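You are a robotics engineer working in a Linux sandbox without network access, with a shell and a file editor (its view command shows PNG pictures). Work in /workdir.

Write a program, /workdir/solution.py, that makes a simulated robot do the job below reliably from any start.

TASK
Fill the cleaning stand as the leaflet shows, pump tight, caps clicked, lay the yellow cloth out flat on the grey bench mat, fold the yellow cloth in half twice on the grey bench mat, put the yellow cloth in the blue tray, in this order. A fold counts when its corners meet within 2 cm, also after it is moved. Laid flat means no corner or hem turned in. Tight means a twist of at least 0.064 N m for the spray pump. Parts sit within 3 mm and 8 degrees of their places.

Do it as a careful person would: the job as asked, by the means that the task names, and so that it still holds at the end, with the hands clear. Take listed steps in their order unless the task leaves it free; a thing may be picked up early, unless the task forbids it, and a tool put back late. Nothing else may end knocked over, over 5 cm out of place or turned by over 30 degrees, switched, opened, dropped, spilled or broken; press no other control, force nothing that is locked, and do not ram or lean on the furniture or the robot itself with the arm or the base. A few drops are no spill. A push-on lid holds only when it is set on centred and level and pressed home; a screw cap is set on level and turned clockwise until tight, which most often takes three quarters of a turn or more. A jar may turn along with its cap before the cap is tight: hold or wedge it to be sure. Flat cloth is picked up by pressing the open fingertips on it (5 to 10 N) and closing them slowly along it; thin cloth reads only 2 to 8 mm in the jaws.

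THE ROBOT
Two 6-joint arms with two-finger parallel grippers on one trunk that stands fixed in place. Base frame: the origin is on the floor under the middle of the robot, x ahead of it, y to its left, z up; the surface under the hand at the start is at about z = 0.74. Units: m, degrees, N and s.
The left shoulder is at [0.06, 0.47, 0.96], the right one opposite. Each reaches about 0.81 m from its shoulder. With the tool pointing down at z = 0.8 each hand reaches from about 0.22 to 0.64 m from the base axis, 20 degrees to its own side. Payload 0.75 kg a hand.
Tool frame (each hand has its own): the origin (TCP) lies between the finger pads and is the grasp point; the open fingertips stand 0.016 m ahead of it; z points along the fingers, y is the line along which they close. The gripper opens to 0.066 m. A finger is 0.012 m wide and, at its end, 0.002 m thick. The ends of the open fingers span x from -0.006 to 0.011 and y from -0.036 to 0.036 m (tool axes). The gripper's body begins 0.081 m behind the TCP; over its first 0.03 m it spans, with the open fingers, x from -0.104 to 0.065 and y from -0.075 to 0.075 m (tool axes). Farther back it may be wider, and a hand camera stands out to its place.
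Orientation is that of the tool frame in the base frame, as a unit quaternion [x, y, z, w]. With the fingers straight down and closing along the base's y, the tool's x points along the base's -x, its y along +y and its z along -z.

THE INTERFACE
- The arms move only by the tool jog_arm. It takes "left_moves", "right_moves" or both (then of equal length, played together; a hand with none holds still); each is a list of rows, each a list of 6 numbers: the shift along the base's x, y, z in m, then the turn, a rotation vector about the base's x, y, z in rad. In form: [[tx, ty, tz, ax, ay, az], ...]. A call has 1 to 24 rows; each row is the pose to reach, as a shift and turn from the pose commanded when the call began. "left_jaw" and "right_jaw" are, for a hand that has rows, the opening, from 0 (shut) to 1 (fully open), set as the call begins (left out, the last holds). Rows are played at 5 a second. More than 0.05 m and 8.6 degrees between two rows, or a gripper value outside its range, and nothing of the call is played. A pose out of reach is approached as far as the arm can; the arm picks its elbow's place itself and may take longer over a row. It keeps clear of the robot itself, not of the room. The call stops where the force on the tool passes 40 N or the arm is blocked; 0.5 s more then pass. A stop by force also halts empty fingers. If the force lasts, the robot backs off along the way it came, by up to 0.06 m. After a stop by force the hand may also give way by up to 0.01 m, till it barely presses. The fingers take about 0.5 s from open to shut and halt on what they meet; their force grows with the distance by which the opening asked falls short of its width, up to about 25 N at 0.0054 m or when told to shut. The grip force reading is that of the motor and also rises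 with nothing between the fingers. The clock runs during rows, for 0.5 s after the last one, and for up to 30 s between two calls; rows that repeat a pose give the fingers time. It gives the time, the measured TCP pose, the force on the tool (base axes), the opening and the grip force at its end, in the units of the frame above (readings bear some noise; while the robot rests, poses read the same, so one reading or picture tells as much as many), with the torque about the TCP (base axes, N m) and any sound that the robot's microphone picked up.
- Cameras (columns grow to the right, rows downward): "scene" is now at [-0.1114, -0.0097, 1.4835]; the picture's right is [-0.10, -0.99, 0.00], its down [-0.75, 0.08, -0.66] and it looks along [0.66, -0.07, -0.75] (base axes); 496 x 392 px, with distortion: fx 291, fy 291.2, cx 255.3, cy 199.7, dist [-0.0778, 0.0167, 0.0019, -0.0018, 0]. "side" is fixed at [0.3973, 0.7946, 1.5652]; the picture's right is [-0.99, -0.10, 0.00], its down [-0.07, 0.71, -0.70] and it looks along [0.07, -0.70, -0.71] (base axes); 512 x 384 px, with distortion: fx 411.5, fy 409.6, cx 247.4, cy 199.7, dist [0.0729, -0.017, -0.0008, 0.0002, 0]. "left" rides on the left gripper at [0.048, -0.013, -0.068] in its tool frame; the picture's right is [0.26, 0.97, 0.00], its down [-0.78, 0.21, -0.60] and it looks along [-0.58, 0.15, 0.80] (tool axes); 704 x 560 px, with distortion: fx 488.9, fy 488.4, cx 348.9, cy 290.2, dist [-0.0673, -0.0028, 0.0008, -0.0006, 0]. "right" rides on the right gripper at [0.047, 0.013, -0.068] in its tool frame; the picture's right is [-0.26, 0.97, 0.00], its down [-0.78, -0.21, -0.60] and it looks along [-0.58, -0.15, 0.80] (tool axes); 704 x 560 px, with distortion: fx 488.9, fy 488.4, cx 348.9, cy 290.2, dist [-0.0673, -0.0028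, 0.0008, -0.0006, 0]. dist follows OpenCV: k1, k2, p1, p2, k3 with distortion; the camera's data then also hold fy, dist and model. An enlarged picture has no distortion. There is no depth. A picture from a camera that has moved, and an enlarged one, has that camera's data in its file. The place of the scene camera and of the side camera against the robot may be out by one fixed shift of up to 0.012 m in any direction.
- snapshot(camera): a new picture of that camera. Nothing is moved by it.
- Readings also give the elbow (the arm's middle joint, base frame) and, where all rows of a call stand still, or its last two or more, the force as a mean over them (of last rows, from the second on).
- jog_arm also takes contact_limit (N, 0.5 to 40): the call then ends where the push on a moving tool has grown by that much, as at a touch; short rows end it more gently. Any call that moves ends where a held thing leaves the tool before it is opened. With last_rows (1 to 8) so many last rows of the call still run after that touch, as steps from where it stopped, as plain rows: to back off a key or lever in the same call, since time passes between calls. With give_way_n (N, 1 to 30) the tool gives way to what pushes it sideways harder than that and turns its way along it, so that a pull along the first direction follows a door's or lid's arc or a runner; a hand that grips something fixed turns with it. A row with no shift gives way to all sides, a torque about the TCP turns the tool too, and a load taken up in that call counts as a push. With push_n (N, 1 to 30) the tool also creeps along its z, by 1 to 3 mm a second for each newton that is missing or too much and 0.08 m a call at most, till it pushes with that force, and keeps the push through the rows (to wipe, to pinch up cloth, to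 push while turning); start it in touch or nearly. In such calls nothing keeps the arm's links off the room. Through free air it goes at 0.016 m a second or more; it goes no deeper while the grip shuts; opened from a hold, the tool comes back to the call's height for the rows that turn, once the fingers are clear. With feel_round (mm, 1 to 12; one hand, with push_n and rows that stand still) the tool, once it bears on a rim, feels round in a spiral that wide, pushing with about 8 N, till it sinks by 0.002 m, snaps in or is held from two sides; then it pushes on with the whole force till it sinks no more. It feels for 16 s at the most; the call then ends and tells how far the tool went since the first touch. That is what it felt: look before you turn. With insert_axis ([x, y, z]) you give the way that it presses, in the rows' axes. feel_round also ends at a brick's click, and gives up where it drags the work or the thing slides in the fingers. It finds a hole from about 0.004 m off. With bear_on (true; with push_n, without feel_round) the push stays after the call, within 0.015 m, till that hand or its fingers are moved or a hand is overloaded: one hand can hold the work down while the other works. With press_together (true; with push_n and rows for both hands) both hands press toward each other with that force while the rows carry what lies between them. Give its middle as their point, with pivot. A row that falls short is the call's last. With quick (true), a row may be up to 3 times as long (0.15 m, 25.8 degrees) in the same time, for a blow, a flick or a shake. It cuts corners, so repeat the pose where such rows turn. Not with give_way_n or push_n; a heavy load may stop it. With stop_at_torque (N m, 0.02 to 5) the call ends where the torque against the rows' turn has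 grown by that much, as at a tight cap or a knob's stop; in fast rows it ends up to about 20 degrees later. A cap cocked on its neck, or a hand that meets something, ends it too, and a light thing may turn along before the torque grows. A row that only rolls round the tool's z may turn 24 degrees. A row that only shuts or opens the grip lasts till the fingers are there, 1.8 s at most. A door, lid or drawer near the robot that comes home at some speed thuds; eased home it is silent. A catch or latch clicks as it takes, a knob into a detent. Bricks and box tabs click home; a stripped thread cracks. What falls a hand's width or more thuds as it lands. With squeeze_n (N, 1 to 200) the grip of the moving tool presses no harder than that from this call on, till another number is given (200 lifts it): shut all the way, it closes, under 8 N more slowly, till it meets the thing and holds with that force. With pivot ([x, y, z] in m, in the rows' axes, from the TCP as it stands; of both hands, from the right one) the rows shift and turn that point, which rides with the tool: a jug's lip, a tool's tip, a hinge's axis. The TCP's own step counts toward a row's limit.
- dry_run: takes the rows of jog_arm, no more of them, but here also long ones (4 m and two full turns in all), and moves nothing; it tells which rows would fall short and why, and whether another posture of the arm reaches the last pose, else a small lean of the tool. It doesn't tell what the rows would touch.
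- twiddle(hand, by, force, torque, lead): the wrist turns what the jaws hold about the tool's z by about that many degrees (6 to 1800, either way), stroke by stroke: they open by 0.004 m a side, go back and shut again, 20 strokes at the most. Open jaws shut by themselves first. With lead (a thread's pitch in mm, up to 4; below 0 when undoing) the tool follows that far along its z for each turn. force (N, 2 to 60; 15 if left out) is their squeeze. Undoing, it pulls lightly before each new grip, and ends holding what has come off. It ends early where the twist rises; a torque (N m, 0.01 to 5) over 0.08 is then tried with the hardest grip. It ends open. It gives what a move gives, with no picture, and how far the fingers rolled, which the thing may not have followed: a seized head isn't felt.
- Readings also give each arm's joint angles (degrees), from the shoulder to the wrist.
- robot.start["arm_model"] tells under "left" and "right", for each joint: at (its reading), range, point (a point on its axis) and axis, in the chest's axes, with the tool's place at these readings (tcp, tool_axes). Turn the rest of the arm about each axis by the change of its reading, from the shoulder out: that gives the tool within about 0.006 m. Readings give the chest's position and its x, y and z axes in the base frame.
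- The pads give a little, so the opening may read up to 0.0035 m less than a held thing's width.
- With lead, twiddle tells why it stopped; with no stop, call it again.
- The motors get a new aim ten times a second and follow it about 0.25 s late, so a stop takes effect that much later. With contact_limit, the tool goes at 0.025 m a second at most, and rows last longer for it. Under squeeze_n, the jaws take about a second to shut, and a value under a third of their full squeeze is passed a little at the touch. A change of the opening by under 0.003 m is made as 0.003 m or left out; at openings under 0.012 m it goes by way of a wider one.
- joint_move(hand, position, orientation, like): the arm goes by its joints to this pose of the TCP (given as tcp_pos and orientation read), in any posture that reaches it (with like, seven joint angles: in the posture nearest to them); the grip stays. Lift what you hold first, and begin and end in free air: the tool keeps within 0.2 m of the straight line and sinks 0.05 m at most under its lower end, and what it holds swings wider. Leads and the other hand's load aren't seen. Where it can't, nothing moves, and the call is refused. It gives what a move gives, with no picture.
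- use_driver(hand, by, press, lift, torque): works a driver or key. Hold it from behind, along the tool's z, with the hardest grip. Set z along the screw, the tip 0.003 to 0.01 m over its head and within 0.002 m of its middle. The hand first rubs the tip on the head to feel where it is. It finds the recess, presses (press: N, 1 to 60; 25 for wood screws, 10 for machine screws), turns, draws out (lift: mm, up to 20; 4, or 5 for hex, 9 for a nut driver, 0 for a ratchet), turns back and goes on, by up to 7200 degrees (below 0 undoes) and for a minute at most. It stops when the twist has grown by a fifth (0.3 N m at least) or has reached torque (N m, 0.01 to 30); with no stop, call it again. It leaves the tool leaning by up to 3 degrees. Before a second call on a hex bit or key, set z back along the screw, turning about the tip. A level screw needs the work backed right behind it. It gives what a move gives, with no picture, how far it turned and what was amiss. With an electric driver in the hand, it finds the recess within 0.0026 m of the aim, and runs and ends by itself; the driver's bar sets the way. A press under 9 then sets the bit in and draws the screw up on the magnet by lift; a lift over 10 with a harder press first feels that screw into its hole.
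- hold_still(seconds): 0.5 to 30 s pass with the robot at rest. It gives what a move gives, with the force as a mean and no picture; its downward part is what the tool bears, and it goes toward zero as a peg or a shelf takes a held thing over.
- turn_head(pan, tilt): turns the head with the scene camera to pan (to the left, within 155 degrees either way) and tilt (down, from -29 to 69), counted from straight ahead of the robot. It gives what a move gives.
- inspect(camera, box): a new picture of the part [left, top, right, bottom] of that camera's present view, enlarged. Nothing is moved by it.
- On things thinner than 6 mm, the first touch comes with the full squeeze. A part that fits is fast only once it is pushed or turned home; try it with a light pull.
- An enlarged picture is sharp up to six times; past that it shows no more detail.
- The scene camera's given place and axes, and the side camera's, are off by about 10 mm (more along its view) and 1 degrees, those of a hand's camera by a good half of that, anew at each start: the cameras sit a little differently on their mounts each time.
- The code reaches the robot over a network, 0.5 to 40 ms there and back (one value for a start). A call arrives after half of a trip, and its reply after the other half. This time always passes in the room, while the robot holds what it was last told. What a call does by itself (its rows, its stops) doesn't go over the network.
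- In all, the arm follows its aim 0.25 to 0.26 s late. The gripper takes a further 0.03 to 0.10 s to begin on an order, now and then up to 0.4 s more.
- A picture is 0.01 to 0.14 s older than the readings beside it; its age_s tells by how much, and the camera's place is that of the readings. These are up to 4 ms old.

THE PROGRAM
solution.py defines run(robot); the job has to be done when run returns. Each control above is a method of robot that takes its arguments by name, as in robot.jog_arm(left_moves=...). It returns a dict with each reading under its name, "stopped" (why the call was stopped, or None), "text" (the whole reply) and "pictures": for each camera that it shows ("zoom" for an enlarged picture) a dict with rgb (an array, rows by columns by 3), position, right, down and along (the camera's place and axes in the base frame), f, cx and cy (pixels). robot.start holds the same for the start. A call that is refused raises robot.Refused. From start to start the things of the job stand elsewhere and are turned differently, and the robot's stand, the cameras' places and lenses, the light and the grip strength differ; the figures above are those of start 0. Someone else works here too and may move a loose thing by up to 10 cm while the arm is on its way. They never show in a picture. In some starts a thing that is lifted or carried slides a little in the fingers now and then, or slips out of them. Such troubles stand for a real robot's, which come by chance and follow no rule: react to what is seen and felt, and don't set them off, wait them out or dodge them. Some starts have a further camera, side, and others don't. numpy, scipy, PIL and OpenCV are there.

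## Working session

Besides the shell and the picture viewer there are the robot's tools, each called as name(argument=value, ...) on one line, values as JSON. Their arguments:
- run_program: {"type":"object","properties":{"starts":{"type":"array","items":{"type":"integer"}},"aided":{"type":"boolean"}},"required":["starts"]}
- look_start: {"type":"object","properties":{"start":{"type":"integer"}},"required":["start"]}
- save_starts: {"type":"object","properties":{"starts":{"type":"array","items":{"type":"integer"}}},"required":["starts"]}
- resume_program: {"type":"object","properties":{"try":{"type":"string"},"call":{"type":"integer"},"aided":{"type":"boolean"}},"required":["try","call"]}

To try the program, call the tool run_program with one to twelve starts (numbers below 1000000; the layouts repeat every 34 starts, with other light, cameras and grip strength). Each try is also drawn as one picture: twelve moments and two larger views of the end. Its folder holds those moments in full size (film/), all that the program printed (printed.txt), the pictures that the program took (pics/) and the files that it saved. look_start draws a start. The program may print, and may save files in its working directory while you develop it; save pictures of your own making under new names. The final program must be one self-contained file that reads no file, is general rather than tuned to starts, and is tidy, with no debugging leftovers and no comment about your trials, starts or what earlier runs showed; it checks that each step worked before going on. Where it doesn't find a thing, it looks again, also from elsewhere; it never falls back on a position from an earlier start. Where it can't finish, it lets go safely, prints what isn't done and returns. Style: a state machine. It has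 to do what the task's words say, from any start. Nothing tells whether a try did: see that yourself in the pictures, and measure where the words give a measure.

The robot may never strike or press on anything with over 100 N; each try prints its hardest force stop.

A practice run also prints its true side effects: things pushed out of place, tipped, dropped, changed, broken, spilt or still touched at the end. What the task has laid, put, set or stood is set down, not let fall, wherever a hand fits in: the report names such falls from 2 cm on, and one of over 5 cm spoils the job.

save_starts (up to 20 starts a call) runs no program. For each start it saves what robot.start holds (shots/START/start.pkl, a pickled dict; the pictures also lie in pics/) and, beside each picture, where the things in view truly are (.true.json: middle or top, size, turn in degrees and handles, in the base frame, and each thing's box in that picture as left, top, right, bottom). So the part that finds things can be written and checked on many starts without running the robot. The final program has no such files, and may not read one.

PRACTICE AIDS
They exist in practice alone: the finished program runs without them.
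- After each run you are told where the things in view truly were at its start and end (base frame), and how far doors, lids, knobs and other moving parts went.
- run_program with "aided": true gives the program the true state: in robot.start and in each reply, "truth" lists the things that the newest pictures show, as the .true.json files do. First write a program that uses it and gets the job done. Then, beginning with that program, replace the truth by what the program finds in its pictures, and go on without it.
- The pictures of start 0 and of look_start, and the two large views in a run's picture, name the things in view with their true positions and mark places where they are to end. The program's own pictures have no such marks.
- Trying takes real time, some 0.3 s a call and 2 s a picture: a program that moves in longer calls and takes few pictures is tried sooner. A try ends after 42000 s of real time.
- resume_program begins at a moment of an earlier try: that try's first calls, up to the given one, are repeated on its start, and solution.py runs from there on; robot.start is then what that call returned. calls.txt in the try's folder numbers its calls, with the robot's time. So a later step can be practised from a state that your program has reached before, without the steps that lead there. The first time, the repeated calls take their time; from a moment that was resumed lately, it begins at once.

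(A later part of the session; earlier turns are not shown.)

View /workdir/out/m1.png

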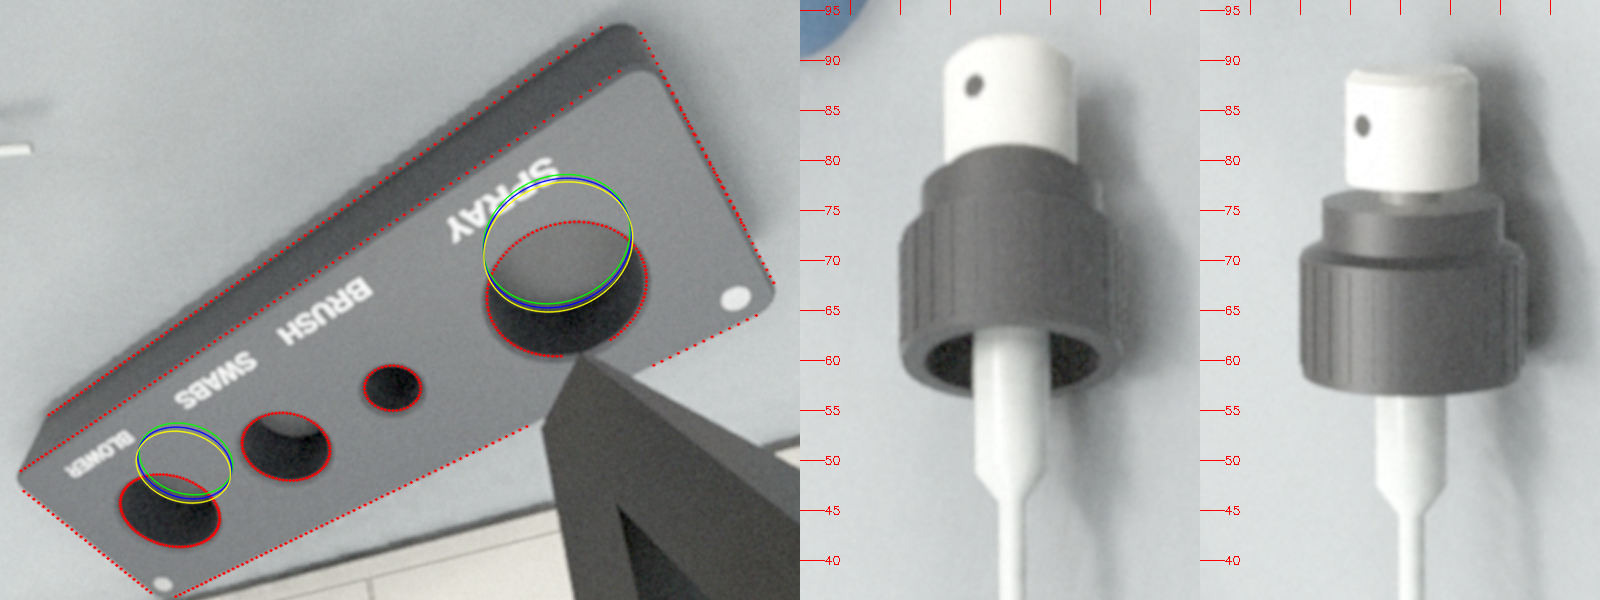

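```bash
cd /workdir
cat > dev/t_tau.py <<'E'
from dv import *
import glob
np.set_printoptions(precision=3,suppress=True,linewidth=200)
for name in ['006_start0','008_start13','008_start18','007_start4']:
  r=Run(name); 
  for h in HANDS:
    cmd=None; D=[];Tq=[];G=[]
    for n,(nm,e) in enumerate(r.L):
        a=e['args']
        if nm=='joint_move' and a['hand']==h: cmd=Pose(a['position'],Rotation.from_quat(a['orientation']).as_matrix())
        elif nm=='jog_arm' and h+'_moves' in a:
            if e['stopped'] or 'push_n' in a or cmd is None: cmd=None; continue
            cmd=twisted(cmd,np.array(a[h+'_moves'][-1]))
        else: continue
        q=r.q[n][h]; tau=jacobian(h,q).T@np.r_[e[h+'_contact_force'],e[h+'_wrist_torque']]
        arm=Arm.__new__(Arm); arm.hand=h; sag,band=arm.give(q)
        D.append((inverse(h,cmd)-q)/DEG); Tq.append(tau); G.append(sag/DEG)
    D,Tq,G=map(np.array,(D,Tq,G))
    if len(D)<8: continue
    out=[]
    for j in range(6):
        A=np.c_[Tq[:,j],np.ones(len(D))]; y=D[:,j]+G[:,j]; c=np.linalg.lstsq(A,y,rcond=None)[0]; out.append('%6.2f %5.2f (%.2f/%.2f)'%(c[0],c[1],np.std(y-A@c),np.std(y)))
    print(name,h[0],len(D),' |'.join(out))
E
cd dev; python3 t_tau.py
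```

```text
006_start0 l 65   0.25  0.62 (7.66/7.66) |  1.32 -2.35 (10.78/10.89) | -0.16  1.08 (13.08/13.09) | -2.71  0.31 (7.11/7.15) |  0.17  0.33 (5.30/5.31) | 23.27 -3.55 (14.25/14.30)
006_start0 r 20   0.01  0.05 (0.16/0.16) | -0.27 -0.02 (0.78/1.29) | -0.15  0.16 (0.31/0.51) |  0.04  0.08 (0.16/0.16) | -0.10 -0.28 (0.51/0.55) | -0.66  0.07 (0.15/0.15)
008_start13 l 21  -0.13  0.05 (0.16/0.18) | -0.03  0.32 (0.96/0.96) | -0.06  0.04 (0.53/0.58) | -0.25 -0.03 (0.10/0.12) | -0.05 -0.03 (0.32/0.35) | -3.24 -0.07 (0.24/0.26)
008_start13 r 21  -0.07 -0.01 (0.20/0.20) | -0.11  0.63 (1.01/1.04) | -0.14 -0.07 (0.49/0.69) | -0.07  0.01 (0.18/0.18) | -0.01  0.21 (0.39/0.39) | -0.66  0.08 (0.25/0.25)
008_start18 l 21  -0.15 -0.01 (0.17/0.20) | -0.07  0.41 (1.09/1.10) | -0.07 -0.09 (0.57/0.62) | -0.40 -0.05 (0.16/0.20) | -0.04 -0.04 (0.48/0.49) | -1.93 -0.08 (0.24/0.26)
008_start18 r 32  -0.23  0.00 (0.20/0.23) | -0.27  0.34 (0.66/0.97) | -0.17  0.22 (0.47/0.62) | -0.19  0.07 (0.23/0.24) | -0.00 -0.14 (0.65/0.65) | -0.70  0.05 (0.26/0.26)
007_start4 r 37  -0.06 -0.02 (0.18/0.19) | -0.28  0.58 (0.81/1.13) | -0.15 -0.06 (0.72/0.83) | -0.13  0.09 (0.20/0.21) |  0.02  0.03 (0.43/0.43) | -2.65  0.01 (0.28/0.32)
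```

```bash
cd /workdir
python3 - <<'E'
import sys; sys.path.insert(0,'dev')
from dv import *
np.set_printoptions(precision=2,suppress=True,linewidth=200)
r=Run('006_start0'); cmd=None; h='right'
for n,(nm,e) in enumerate(r.L):
    a=e['args']
    if nm=='joint_move' and a['hand']==h: cmd=Pose(a['position'],Rotation.from_quat(a['orientation']).as_matrix())
    elif nm=='jog_arm' and h+'_moves' in a and cmd is not None:
        if e['stopped']: break
        cmd=twisted(cmd,np.array(a[h+'_moves'][-1])); q=r.q[n][h]
        if n>104: print(n,(r.tool(n,h).p*1e3).round(1),(inverse(h,cmd)-q)/DEG,jacobian(h,q).T@np.r_[e[h+'_contact_force'],e[h+'_wrist_torque']],e[h+'_contact_force'])
print(q/DEG); print(r.L[-1][1]['text'][:400])
E
```

```text
105 [ 393.9 -132.8  766.5] [ 0.05 -2.66  0.31  0.33 -0.31  0.03] [-0.3   1.21 -2.26 -0.25 -2.02 -0.09] [7.5, 6.3, -6.7]
106 [ 394.6 -130.4  770.2] [-0.01 -2.69 -0.79  0.13  0.46 -0.33] [-0.09  4.16  3.08  0.05  0.45  0.04] [-2.8, -3.0, -7.9]
107 [ 396.1 -132.8  770.8] [-0.23 -2.61  0.21 -0.11  0.24 -0.03] [ 0.18 -0.3  -4.75  0.11 -3.25  0.05] [10.9, 11.5, -5.9]
108 [ 395.5 -132.1  771.1] [-0.16 -2.56  0.29  0.22 -0.43  0.34] [ 0.32  0.97 -1.49 -0.03 -1.38 -0.08] [4.5, 5.2, -4.8]
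109 [ 394.2 -132.7  762.3] [ 0.15 -0.34  0.12  0.01 -0.2   0.  ] [-0.04 -2.55 -2.12  0.09 -0.37  0.07] [2.5, 2.6, 4.6]
110 [ 394.2 -132.6  757.5] [ 0.14 -0.26  0.    0.02 -0.03  0.  ] [ 0.02 -2.32 -1.99  0.14 -0.37  0.1 ] [2.3, 2.7, 4.1]
111 [ 393.8 -133.   756.1] [ 0.13 -0.05 -0.03  0.02 -0.34  0.  ] [-0.17 -3.62 -0.04  0.19  1.37  0.12] [-3.8, -3.9, 10.6]
112 [ 394.1 -132.7  756.1] [ 0.14  0.29  0.01  0.02 -0.63  0.  ] [-0.5  -4.97 -0.41  0.04  1.58  0.02] [-3.8, -5.2, 13.9]
113 [ 393.9 -132.9  756. ] [ 0.14  0.68 -0.07  0.02 -0.97  0.  ] [-0.54 -7.71 -2.31  0.06  1.37  0.05] [-2.1, -3.5, 19.2]
114 [ 394.1 -132.9  756.1] [ 0.13  1.06 -0.08  0.11 -1.3  -0.01] [-0.73 -9.4  -1.63  0.05  2.49  0.03] [-5.3, -7.3, 25.2]
115 [ 394.3 -132.8  756.4] [ 0.13  1.6  -0.16  0.11 -1.69  0.09] [ -0.78 -11.31  -1.25   0.08   3.45   0.04] [-8.3, -10.4, 31.3]
[45.71 52.44 77.17 -2.39 52.8   3.81]
every row is in reach
```

```bash
cd /workdir; ls; wc -l parts/* dev/*.py; ls runs
```

```text
dev
out
parts
pics
runs
shots
solution.py
start0
  199 parts/p00_base.py
   60 parts/p10_kin.py
   66 parts/p20_body.py
  165 parts/p30_calib.py
   62 parts/p31_fingers.py
  199 parts/p40_arm.py
  225 parts/p50_shapes.py
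    7 dev/build.py
   23 dev/dv.py
   33 dev/e1.py
   50 dev/e2.py
   22 dev/e3.py
   69 dev/e_cloth.py
   19 dev/e_common.py
   29 dev/fit1.py
   41 dev/fit2.py
   32 dev/harness.py
   25 dev/kin.py
   52 dev/lib0.py
   12 dev/mk.py
   15 dev/mont.py
   73 dev/sfm.py
   17 dev/t_cal.py
   12 dev/t_cl0.py
   10 dev/t_cl1.py
   28 dev/t_design.py
   25 dev/t_fing.py
   19 dev/t_fing2.py
   19 dev/t_grip.py
   15 dev/t_prof.py
   36 dev/t_prof2.py
   45 dev/t_prof3.py
   30 dev/t_prof4.py
   23 dev/t_tau.py
   16 dev/tab.py
 1773 total
003_start0
004_start0
005_start1
005_start2
005_start7
006_start0
007_start0
007_start18
007_start21
007_start4
007_start7
008_start13
008_start15
008_start17
008_start18
008_start19
008_start25
008_start27
008_start9
```

```bash
cd /workdir; cat parts/p00_base.py parts/p10_kin.py parts/p20_body.py
```

```text
"""Fill the cleaning stand, then flatten, fold and put away the yellow cloth.

The program calibrates both arms and the cameras against each other, finds every thing by
fitting its shape to the pictures, and works through the job as a state machine in which
each state checks its own result. Lengths are in metres, angles in radians.
"""
import itertools

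import cv2
import numpy as np
from scipy import ndimage
from scipy.optimize import least_squares
from scipy.spatial import cKDTree
from scipy.spatial.transform import Rotation

MM = 1e-3
DEG = np.pi / 180
UP = np.array([0.0, 0.0, 1.0])
TABLE = 0.74
HANDS = ("left", "right")


class Trouble(Exception):
    """A step did not work out; the state machine looks again and retries it."""


def note(*words):
    """Report progress."""
    print(*words)


# ---------------------------------------------------------------- geometry

def unit(v):
    v = np.asarray(v, float)
    return v / np.maximum(np.linalg.norm(v, axis=-1, keepdims=True), 1e-12)


def length(v):
    return np.linalg.norm(v, axis=-1)


def wrap(angle):
    return (angle + np.pi) % (2 * np.pi) - np.pi


def heading(angle):
    return np.array([np.cos(angle), np.sin(angle), 0.0])


def bearing(v):
    return np.arctan2(v[1], v[0])


def at_height(point, z):
    return np.array([point[0], point[1], z])


def rot_y(a):
    c, s = np.cos(a), np.sin(a)
    return np.array([[c, 0, s], [0, 1, 0], [-s, 0, c]])


def rot_z(a):
    c, s = np.cos(a), np.sin(a)
    return np.array([[c, -s, 0], [s, c, 0], [0, 0, 1]])


def turn(rotvec):
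    return cv2.Rodrigues(np.asarray(rotvec, float))[0]


def rotvec_of(matrix):
    return Rotation.from_matrix(matrix).as_rotvec()


def turn_between(a, b):
    """The shortest rotation that takes direction a to direction b."""
    axis = np.cross(a, b)
    return turn(unit(axis) * np.arctan2(length(axis), np.dot(a, b)))


def angle_between(a, b):
    return np.arctan2(length(np.cross(a, b)), np.dot(a, b))


def across(axis):
    """Two unit vectors at right angles to the axis and to each other."""
    first = unit(np.cross(axis, UP if abs(axis[2]) < 0.9 else [1.0, 0.0, 0.0]))
    return first, np.cross(axis, first)


def tool_down(yaw, tilt=0.0):
    """Fingers down, leaning by tilt toward the heading yaw, along which the camera looks."""
    return rot_z(yaw) @ rot_y(-tilt) @ np.diag([-1.0, 1.0, -1.0])


class Pose:
    """A place p and the axes R, as columns."""

    def __init__(self, p, R):
        self.p = np.array(p, float)
        self.R = np.array(R, float)

    def __mul__(self, other):
        return Pose(self.p + self.R @ other.p, self.R @ other.R)

    def inverse(self):
        return Pose(-self.R.T @ self.p, self.R.T)

    def world(self, points):
        return np.asarray(points) @ self.R.T + self.p

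    def local(self, points):
        return (np.asarray(points) - self.p) @ self.R

    def shifted(self, shift):
        return Pose(self.p + shift, self.R)

    def nudged(self, six):
        """Shifted and turned along its own axes."""
        return self * Pose(six[:3], turn(six[3:]))

    def offset_to(self, other):
        """The shift and the rotation vector that lead to the other pose, in base axes."""
        return np.r_[other.p - self.p, rotvec_of(other.R @ self.R.T)]

    def toward(self, other, share):
        step = self.offset_to(other) * share
        return Pose(self.p + step[:3], turn(step[3:]) @ self.R)


# ---------------------------------------------------------------- pictures

class View:
    """A picture with the pose and the lens of the camera that took it."""

    def __init__(self, picture, pose):
        self.rgb = picture["rgb"]
        self.pose = pose
        self.focal = np.array([picture["f"], picture.get("fy", picture["f"])], float)
        self.centre = np.array([picture["cx"], picture["cy"]], float)
        self.dist = np.array(picture.get("dist", np.zeros(5)), float)
        self.size = np.array(self.rgb.shape[1::-1])
        self.hidden = np.zeros(self.rgb.shape[:2], bool)
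        self.cache = {}

    def project(self, points):
        local = self.pose.local(points)
        flat = local[..., :2] / np.maximum(local[..., 2:], 1e-3)
        if self.dist.any():
            k1, k2, p1, p2, k3 = self.dist
            x, y = flat[..., 0], flat[..., 1]
            r2 = np.minimum(x * x + y * y, 2.0)
            gain = 1 + r2 * (k1 + r2 * (k2 + r2 * k3))
            flat = np.stack([x * gain + 2 * p1 * x * y + p2 * (r2 + 2 * x * x),
                             y * gain + 2 * p2 * x * y + p1 * (r2 + 2 * y * y)], -1)
        return flat * self.focal + self.centre

    def undistort(self, pixels):
        flat = (np.asarray(pixels, float) - self.centre) / self.focal
        if not self.dist.any() or not flat.size:
            return flat
        return cv2.undistortPointsIter(flat.reshape(-1, 1, 2), np.eye(3), self.dist, None, None,
                                       (3, 12, 1e-7)).reshape(flat.shape)

    def rays(self, pixels):
        flat = self.undistort(pixels)
        return unit(np.concatenate([flat, np.ones_like(flat[..., :1])], -1) @ self.pose.R.T)

    def on_level(self, pixels, z):
        """Where the rays through these pixels meet the height z."""
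        rays = self.rays(pixels)
        return self.pose.p + rays * ((z - self.pose.p[2]) / rays[..., 2])[..., None]

    def shows(self, pixels, margin=0):
        """Which pixels lie in the picture and are not hidden by the robot."""
        inside = ((pixels >= margin) & (pixels <= self.size - 1 - margin)).all(-1)
        return inside & ~self.pick(self.hidden, pixels)

    def pick(self, image, pixels):
        at = np.clip(np.rint(pixels), 0, self.size - 1).astype(int)
        return image[at[..., 1], at[..., 0]]

    def pixel_size(self, point):
        return length(point - self.pose.p) / self.focal[0]


def sample(image, pixels):
    """The image's values at an array (rows, columns, 2) of places between pixels."""
    at = np.ascontiguousarray(pixels, np.float32)
    return cv2.remap(image, at, None, cv2.INTER_LINEAR, borderMode=cv2.BORDER_REPLICATE)


def given_pose(picture):
    u, _, v = np.linalg.svd(np.c_[picture["right"], picture["down"], picture["along"]])
    return Pose(picture["position"], u @ v)


# ---------------------------------------------------------------- the arms' build

SHOULDER = {"left": np.array([0.06, 0.47, 0.96]), "right": np.array([0.06, -0.47, 0.96])}
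UPPER_ARM, FOREARM, WRIST_TO_TCP = 0.30585, 0.3, 0.2
ELBOW_CRANK = 11.23 * DEG
JAW_SPAN = 0.066
CAMERA_MOUNT = {
    "left": Pose([0.0476, -0.0126, -0.0685], turn(np.array([-31.15, -23.96, 72.43]) * DEG)),
    "right": Pose([0.0476, 0.0126, -0.0683], turn(np.array([-25.63, -33.39, 100.81]) * DEG)),
}


def chain(hand, q):
    """The elbow, the wrist, the tool's pose and the joints' axes at the joint angles q."""
    waist = rot_z(q[0])
    upper = waist @ rot_y(q[1])
    fore = upper @ rot_y(q[2])
    rolled = fore @ rot_z(q[3])
    tool = rolled @ rot_y(q[4]) @ rot_z(q[5])
    elbow = SHOULDER[hand] + upper[:, 2] * UPPER_ARM
    wrist = elbow + fore[:, 2] * FOREARM
    axes = np.array([UP, waist[:, 1], waist[:, 1], fore[:, 2], rolled[:, 1], tool[:, 2]])
    return elbow, wrist, Pose(wrist + tool[:, 2] * WRIST_TO_TCP, tool), axes


def forward(hand, q):
    return chain(hand, q)[2]


def jacobian(hand, q):
    elbow, wrist, tool, axes = chain(hand, q)
    pivots = np.array([SHOULDER[hand], SHOULDER[hand], elbow, wrist, wrist, wrist])
    return np.r_[np.cross(axes, tool.p - pivots).T, axes.T]


def inverse(hand, pose):
    """Joint angles for a tool pose, elbow up; the arm is straight where it falls short."""
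    to_wrist = pose.p - pose.R[:, 2] * WRIST_TO_TCP - SHOULDER[hand]
    cosine = (to_wrist @ to_wrist - UPPER_ARM ** 2 - FOREARM ** 2) / (2 * UPPER_ARM * FOREARM)
    elbow = np.arccos(min(1.0, max(-1.0, cosine)))
    waist = bearing(to_wrist)
    shoulder = (np.arctan2(np.hypot(*to_wrist[:2]), to_wrist[2])
                - np.arctan2(FOREARM * np.sin(elbow), UPPER_ARM + FOREARM * np.cos(elbow)))
    m = (rot_z(waist) @ rot_y(shoulder + elbow)).T @ pose.R
    return np.array([waist, shoulder, elbow, np.arctan2(m[1, 2], m[0, 2]),
                     np.arccos(min(1.0, max(-1.0, m[2, 2]))), np.arctan2(m[2, 1], -m[2, 0])])


def read_joints(hand, reply):
    """The motors' angles, from the joint readings and the tool pose reading together."""
    a = np.array(reply[hand + "_joint angles"]) * DEG
    side = -1 if hand == "left" else 1
    q = np.array([side * a[0], a[1] + ELBOW_CRANK, a[3] - ELBOW_CRANK, side * a[4], a[5], side * a[6]])
    read = Pose(reply[hand + "_tcp_pos"], Rotation.from_quat(reply[hand + "_orientation"]).as_matrix())
    weights = np.repeat([1 / (0.25 * MM), 1 / (0.06 * DEG)], 3)
    rows = np.r_[jacobian(hand, q) * weights[:, None], np.eye(6) / (0.03 * DEG)]
    misses = np.r_[forward(hand, q).offset_to(read) * weights, np.zeros(6)]
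    return q + np.linalg.lstsq(rows, misses, rcond=None)[0]


# ---------------------------------------------------------------- the gripper's bulk

FINGER_SECTIONS = np.array([[16.3, -2, 9, 2], [-10, -11.5, 13, 14.5], [-45, -24, 19, 26], [-77, -22, 18, 22]]) * MM
GRIPPER_BOXES = np.array([[[-28, 28], [-75, 75], [-108, -77]], [[-108, -28], [-22, 22], [-135, -98]],
                          [[28, 66], [-27, 27], [-92, -67]], [[-38, 38], [-38, 38], [-228, -108]]]) * MM
FINGERTIP = np.array([0.0035, 0.0, 0.016])


def finger_pieces(width):
    """Both fingers as lists of eight corners, in the tool's axes."""
    return [np.array([[x, side * (width / 2 + y), z] for z, *xs, thick in FINGER_SECTIONS[k:k + 2]
                      for x in xs for y in (0, thick)]) for k in range(3) for side in (-1, 1)]


def body_pieces():
    return [np.array(list(itertools.product(*box))) for box in GRIPPER_BOXES]


def skin(corners, spacing):
    """Points all over the surface of a piece with eight corners."""
    cube = corners.reshape(2, 2, 2, 3)
    shares = [np.linspace(0, 1, int(length(np.diff(cube, axis=k)).max() / spacing) + 2) for k in range(3)]
    grid = np.stack(np.meshgrid(*shares, indexing="ij"), -1).reshape(-1, 3)
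    grid = grid[((grid == 0) | (grid == 1)).any(1)]
    weights = np.stack([1 - grid, grid], -1)
    return np.einsum("ni,nj,nk,ijkc->nc", weights[:, 0], weights[:, 1], weights[:, 2], cube)


BODY_SKIN = np.concatenate([skin(piece, 0.02) for piece in body_pieces()])
FINGER_SKIN = np.concatenate([skin(piece, 0.007 + 0.002 * k) for k, piece in enumerate(finger_pieces(0.002))])


def finger_skin(width):
    return FINGER_SKIN + np.outer(np.sign(FINGER_SKIN[:, 1]), [0, width / 2 - 0.001, 0])


def link_piece(start, end, radius):
    first, second = across(unit(end - start))
    return np.array([p + radius * (a * first + b * second) for p in (start, end) for a in (-1, 1) for b in (-1, 1)])


def arm_pieces(hand, q, width):
    """The fingers, the gripper's body, the forearm and the upper arm, in base axes."""
    elbow, wrist, tool, _ = chain(hand, q)
    return ([tool.world(piece) for piece in finger_pieces(width) + body_pieces()]
            + [link_piece(elbow, wrist, 0.036), link_piece(SHOULDER[hand], elbow, 0.05)])


def arm_skin(hand, pose, width):
    """Points on the gripper and the forearm with the tool at this pose."""
    elbow, wrist, _, _ = chain(hand, inverse(hand, pose))
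    return np.r_[pose.world(np.r_[finger_skin(width), BODY_SKIN]), skin(link_piece(elbow, wrist, 0.034), 0.04)]


def within_reach(hand, pose, bend=16 * DEG):
    """Whether the joints can take the tool there, with some room to their limits."""
    q = inverse(hand, pose)
    return (q[1] < 79 * DEG and bend < q[2] < 150 * DEG and abs(q[3]) < 150 * DEG
            and 10 * DEG < q[4] < 120 * DEG and abs(q[5]) < 166 * DEG)


def fingertip_drop(R, width):
    """How far the fingertips reach below the TCP."""
    return -(np.concatenate(finger_pieces(width)[:2]) @ R[2]).min()
```

```bash
cd /workdir; cat parts/p30_calib.py parts/p31_fingers.py
```

```text
# ---------------------------------------------------------------- calibration

class Calibration:
    """The joints' zero errors and the errors of the cameras' mounts.

    They are found by bundle adjustment from features that the pictures share, together with
    the outline of each hand's own fingers.
    """

    ARM_SPREAD = np.r_[np.array([2, 0.7, 0.7, 4, 3, 3]) * DEG, [5 * MM] * 3, [0.7 * DEG] * 3]
    SPREAD = np.r_[ARM_SPREAD, ARM_SPREAD, [15 * MM] * 3, [1.2 * DEG] * 3]
    SHOT_SPREAD = np.repeat([0.25 * MM, 0.05 * DEG], 3)
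    START = {"left": 0, "right": 12, "scene": 24}

    def __init__(self):
        self.values = np.zeros(30)
        self.landmarks = np.zeros((0, 3))

    def offsets(self, hand):
        return self.values[self.START[hand]:][:6]

    def mount(self, hand, values=None):
        values = self.values if values is None else values
        return CAMERA_MOUNT[hand].nudged(values[self.START[hand] + 6:][:6])

    def camera_pose(self, camera, basis, values=None):
        """The true pose of a camera; basis is the arm's joint reading or the scene camera's given pose."""
        values = self.values if values is None else values
        own = values[self.START[camera]:][:6]
        if camera == "scene":
            return basis.nudged(own)
        return forward(camera, basis + own) * self.mount(camera, values)

    def solve(self, shots):
        """Fit everything to shots, a list of (camera, basis, view); returns each shot's support."""
        fingers = {hand: FingerOutline([v for c, _, v in shots if c == hand]) for hand in HANDS}
        for hand in HANDS:
            self.fit_mount(hand, fingers[hand])
        for camera, basis, view in shots:
            view.pose = self.camera_pose(camera, basis)
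            if camera in HANDS:
                view.hidden = fingers[camera].hidden
        shot_of, point_of, seen, points = feature_tracks([view for _, _, view in shots])
        if len(points) < 40:
            return np.zeros(len(shots), int)
        slack = np.zeros((len(shots), 6))
        sharpness = np.array([min(view.focal[0], 700.0) for _, _, view in shots])[shot_of, None] / 0.4
        for tolerance in np.r_[np.geomspace(40, 1.2, 14), [1.2] * 4]:
            poses, slopes = self.linearise(shots, slack)
            axes = np.array([pose.R for pose in poses])[shot_of]
            local = np.einsum("nji,nj->ni", axes, points[point_of] - np.array([p.p for p in poses])[shot_of])
            local[:, 2] = np.maximum(local[:, 2], 0.05)
            miss = (local[:, :2] / local[:, 2:] - seen) * sharpness
            weight = 1 / np.sqrt(1 + (miss ** 2).sum(1, keepdims=True) / tolerance ** 2)
            lens = np.zeros((len(local), 2, 3))
            lens[:, 0, 0] = lens[:, 1, 1] = 1 / local[:, 2]
            lens[:, :, 2] = -local[:, :2] / local[:, 2:] ** 2
            lens *= (sharpness * weight)[:, :, None]
            by_pose = np.concatenate([-lens, np.cross(lens, local[:, None, :])], 2)
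            step, point_step = self.schur_step(by_pose @ slopes[shot_of], lens @ axes.transpose(0, 2, 1),
                                               miss * weight, point_of, slack, fingers)
            self.values += step[:30]
            slack += step[30:].reshape(-1, 6)
            points += point_step
        good = length(miss) < 2.5
        self.landmarks = points[np.bincount(point_of, good) >= 3]
        for (camera, basis, view), own in zip(shots, slack):
            view.pose = self.camera_pose(camera, basis).nudged(own)
        return np.bincount(shot_of[good], minlength=len(shots))

    def linearise(self, shots, slack):
        """Each shot's pose and its slopes, in its own axes, against all unknowns."""
        poses, slopes = [], np.zeros((len(shots), 6, 30 + slack.size))
        for k, (camera, basis, _) in enumerate(shots):
            pose = self.camera_pose(camera, basis)
            for i in self.START[camera] + np.arange(6 if camera == "scene" else 12):
                moved = pose.inverse() * self.camera_pose(camera, basis, self.values + 1e-4 * np.eye(30)[i])
                slopes[k, :, i] = np.r_[moved.p, rotvec_of(moved.R)] / 1e-4
            slopes[k, :, 30 + 6 * k:36 + 6 * k] = np.eye(6)
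            poses.append(pose.nudged(slack[k]))
        return poses, slopes

    def schur_step(self, by_unknown, by_point, miss, point_of, slack, fingers):
        count, size = point_of.max() + 1, by_unknown.shape[2]
        point_point, point_unknown, point_miss = np.zeros((count, 3, 3)), np.zeros((count, 3, size)), np.zeros((count, 3))
        np.add.at(point_point, point_of, by_point.transpose(0, 2, 1) @ by_point)
        np.add.at(point_unknown, point_of, by_point.transpose(0, 2, 1) @ by_unknown)
        np.add.at(point_miss, point_of, np.einsum("nij,ni->nj", by_point, miss))
        point_inverse = np.linalg.inv(point_point + 100 * np.eye(3))
        reduced = point_inverse @ point_unknown
        flat = by_unknown.reshape(-1, size)
        prior = np.r_[self.SPREAD, np.tile(self.SHOT_SPREAD, len(slack))] ** -2.0
        normal = flat.T @ flat - point_unknown.reshape(-1, size).T @ reduced.reshape(-1, size) + np.diag(prior)
        slope = flat.T @ miss.ravel() - reduced.reshape(-1, size).T @ point_miss.ravel()
        slope += prior * np.r_[self.values, slack.ravel()]
        for hand in HANDS:
            own = self.START[hand] + 6 + np.arange(6)
            here = fingers[hand].misses(self.mount(hand))
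            rows = np.array([fingers[hand].misses(self.mount(hand, self.values + 1e-5 * np.eye(30)[i])) - here
                             for i in own]).T / 1e-5
            normal[np.ix_(own, own)] += rows.T @ rows
            slope[own] += rows.T @ here
        step = -np.linalg.solve(normal, slope)
        return step, -np.einsum("nij,nj->ni", point_inverse, point_miss) - reduced @ step

    def fit_mount(self, hand, fingers):
        own = self.START[hand] + 6 + np.arange(6)
        fit = least_squares(lambda x: np.r_[fingers.misses(CAMERA_MOUNT[hand].nudged(x)), x / self.SPREAD[own]],
                            np.zeros(6), x_scale=self.SPREAD[own])
        self.values[own] = fit.x


def feature_tracks(views):
    """Features seen in several views: the view, the point and the ray of each sighting, and the points."""
    sift, matcher = cv2.SIFT_create(900, contrastThreshold=0.02), cv2.BFMatcher()
    found = []
    for view in views:
        free = (~view.hidden).astype(np.uint8)
        keys, descriptors = sift.detectAndCompute(view.rgb, cv2.erode(free, np.ones((13, 13), np.uint8)))
        found.append((view.undistort(np.array([k.pt for k in keys]).reshape(-1, 2) - 0.25), descriptors))
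    parent = {}

    def root(node):
        while parent.setdefault(node, node) != node:
            node = parent[node]
        return node

    for i, j in itertools.combinations(range(len(views)), 2):
        if min(len(found[i][0]), len(found[j][0])) < 20 or length(views[i].pose.p - views[j].pose.p) < 0.02:
            continue
        pairs = np.array([(a.queryIdx, a.trainIdx) for a, b in matcher.knnMatch(found[i][1], found[j][1], k=2)
                          if a.distance < 0.7 * b.distance])
        if len(pairs) < 14:
            continue
        _, agree = cv2.findEssentialMat(found[i][0][pairs[:, 0]], found[j][0][pairs[:, 1]], np.eye(3),
                                        cv2.RANSAC, 0.999, 0.0016)
        if agree is not None and agree.sum() >= 12:
            for a, b in pairs[agree[:, 0] > 0]:
                parent[root((i, a))] = root((j, b))
    tracks = {}
    for node in parent:
        tracks.setdefault(root(node), []).append(node)
    sightings, points = [], []
    for track in tracks.values():
        if len(track) < 3 or len({i for i, _ in track}) < len(track):
            continue
        rays = unit([views[i].pose.R @ np.r_[found[i][0][k], 1] for i, k in track])
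        origins = np.array([views[i].pose.p for i, _ in track])
        point, firmness = nearest_to_rays(origins, rays)
        off = length(unit(point - origins) - rays).max()
        if firmness > 0.002 and off < 0.12 and TABLE - 0.08 < point[2] < TABLE + 0.4:
            sightings += [(i, len(points), *found[i][0][k]) for i, k in track]
            points.append(point)
    table = np.array(sightings).reshape(-1, 4)
    return table[:, 0].astype(int), table[:, 1].astype(int), table[:, 2:], np.array(points)


def nearest_to_rays(origins, rays):
    """The point nearest to all rays, and how firmly their spread of directions fixes it."""
    off_ray = np.eye(3) - rays[:, :, None] * rays[:, None, :]
    total = off_ray.sum(0)
    point = np.linalg.solve(total + 1e-9 * np.eye(3), np.einsum("nij,nj->i", off_ray, origins))
    return point, np.linalg.eigvalsh(total)[0] / len(rays)


FINGER_EDGES = np.array([[[7.89, 37.42, 15], [13.02, 48.09, -10]],
                         [[9, 33.18, 16.35], [-1.5, 33.04, 16.12]],
                         [[-2.35, 33.33, 15], [-11.32, 35.82, -10]]]) * MM


class FingerOutline:
    """The straight edges of a hand's open fingers, from the part of its pictures that stays dark."""

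    def __init__(self, views):
        view = views[0]
        bright = cv2.GaussianBlur(np.max([v.rgb.mean(2) for v in views], 0).astype(np.float32), (0, 0), 0.8)
        dark = bright < 0.55 * np.median(bright[:view.size[1] // 5])
        count, labels, stats, _ = cv2.connectedComponentsWithStats(dark.astype(np.uint8))
        largest = 1 + np.argsort(-stats[1:, cv2.CC_STAT_AREA])[:2]
        self.hidden = np.isin(labels, largest)
        self.rays = []
        for label in sorted(largest, key=lambda k: stats[k, cv2.CC_STAT_LEFT]):
            outline = max(cv2.findContours((labels == label).astype(np.uint8), cv2.RETR_EXTERNAL,
                                           cv2.CHAIN_APPROX_NONE)[0], key=len)[:, 0]
            self.rays.append(self.edges_of(view, bright, outline))

    @staticmethod
    def edges_of(view, bright, outline):
        """Two rays on each of the outer edge, the tip's edge and the inner edge of one finger."""
        top = outline[outline[:, 1].argmin()]
        near = np.roll(outline, len(outline) // 2 - outline[:, 1].argmin(), 0)
        near = near[(length(near - top) < 170) & (near[:, 0] > 3) & (near[:, 0] < view.size[0] - 4)]
        near = near[np.abs(np.arange(len(near)) - length(near - top).argmin()) < 170].astype(float)
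        inward = 1 if top[0] < view.size[0] / 2 else -1
        if (near[-1, 0] - near[0, 0]) * inward < 0:
            near = near[::-1]
        first = length(near - top).argmin()
        chord = unit(near[-1] - near[first])
        second = first + np.abs((near[first:] - near[first]) @ [chord[1], -chord[0]]).argmax()
        rays = []
        for part in (near[:first - 7], near[first + 6:second - 4], near[second + 6:]):
            if len(part) < 12:
                return None
            along = unit(part[-1] - part[0])
            normal = np.array([along[1], -along[0]])
            steps = np.arange(-5, 5.1, 0.5)
            profile = sample(bright, part[:, None] + steps[:, None] * normal)
            share = (profile - profile[:, :1]) / (profile[:, -1:] - profile[:, :1] + 1e-3)
            edge = view.undistort(part + normal * (5.25 - 0.5 * np.clip(share, 0, 1).sum(1))[:, None])
            vx, vy, x, y = cv2.fitLine((edge * 500).astype(np.float32), cv2.DIST_HUBER, 0.3, 0.01, 0.001)[:, 0]
            direction, middle = np.array([vx, vy]), np.array([x, y]) / 500
            rays.append([np.r_[middle + direction * (direction @ (end - middle)), 1] for end in edge[[0, -1]]])
        return np.array(rays)

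    def misses(self, mount):
        """How far, in standard errors, the seen edges lie off the fingers' true edges."""
        misses = []
        for rays in self.rays:
            if rays is None:
                continue
            side = np.sign((mount.R @ rays[1, 0])[1] * 0.1 + mount.p[1])
            edges = mount.local(FINGER_EDGES * [1, side, 1])
            planes = unit(np.cross(edges[:, 0], edges[:, 1]))
            misses += list(np.einsum("eij,ej->ei", rays, planes).ravel() / 0.001)
        return np.array(misses)
```

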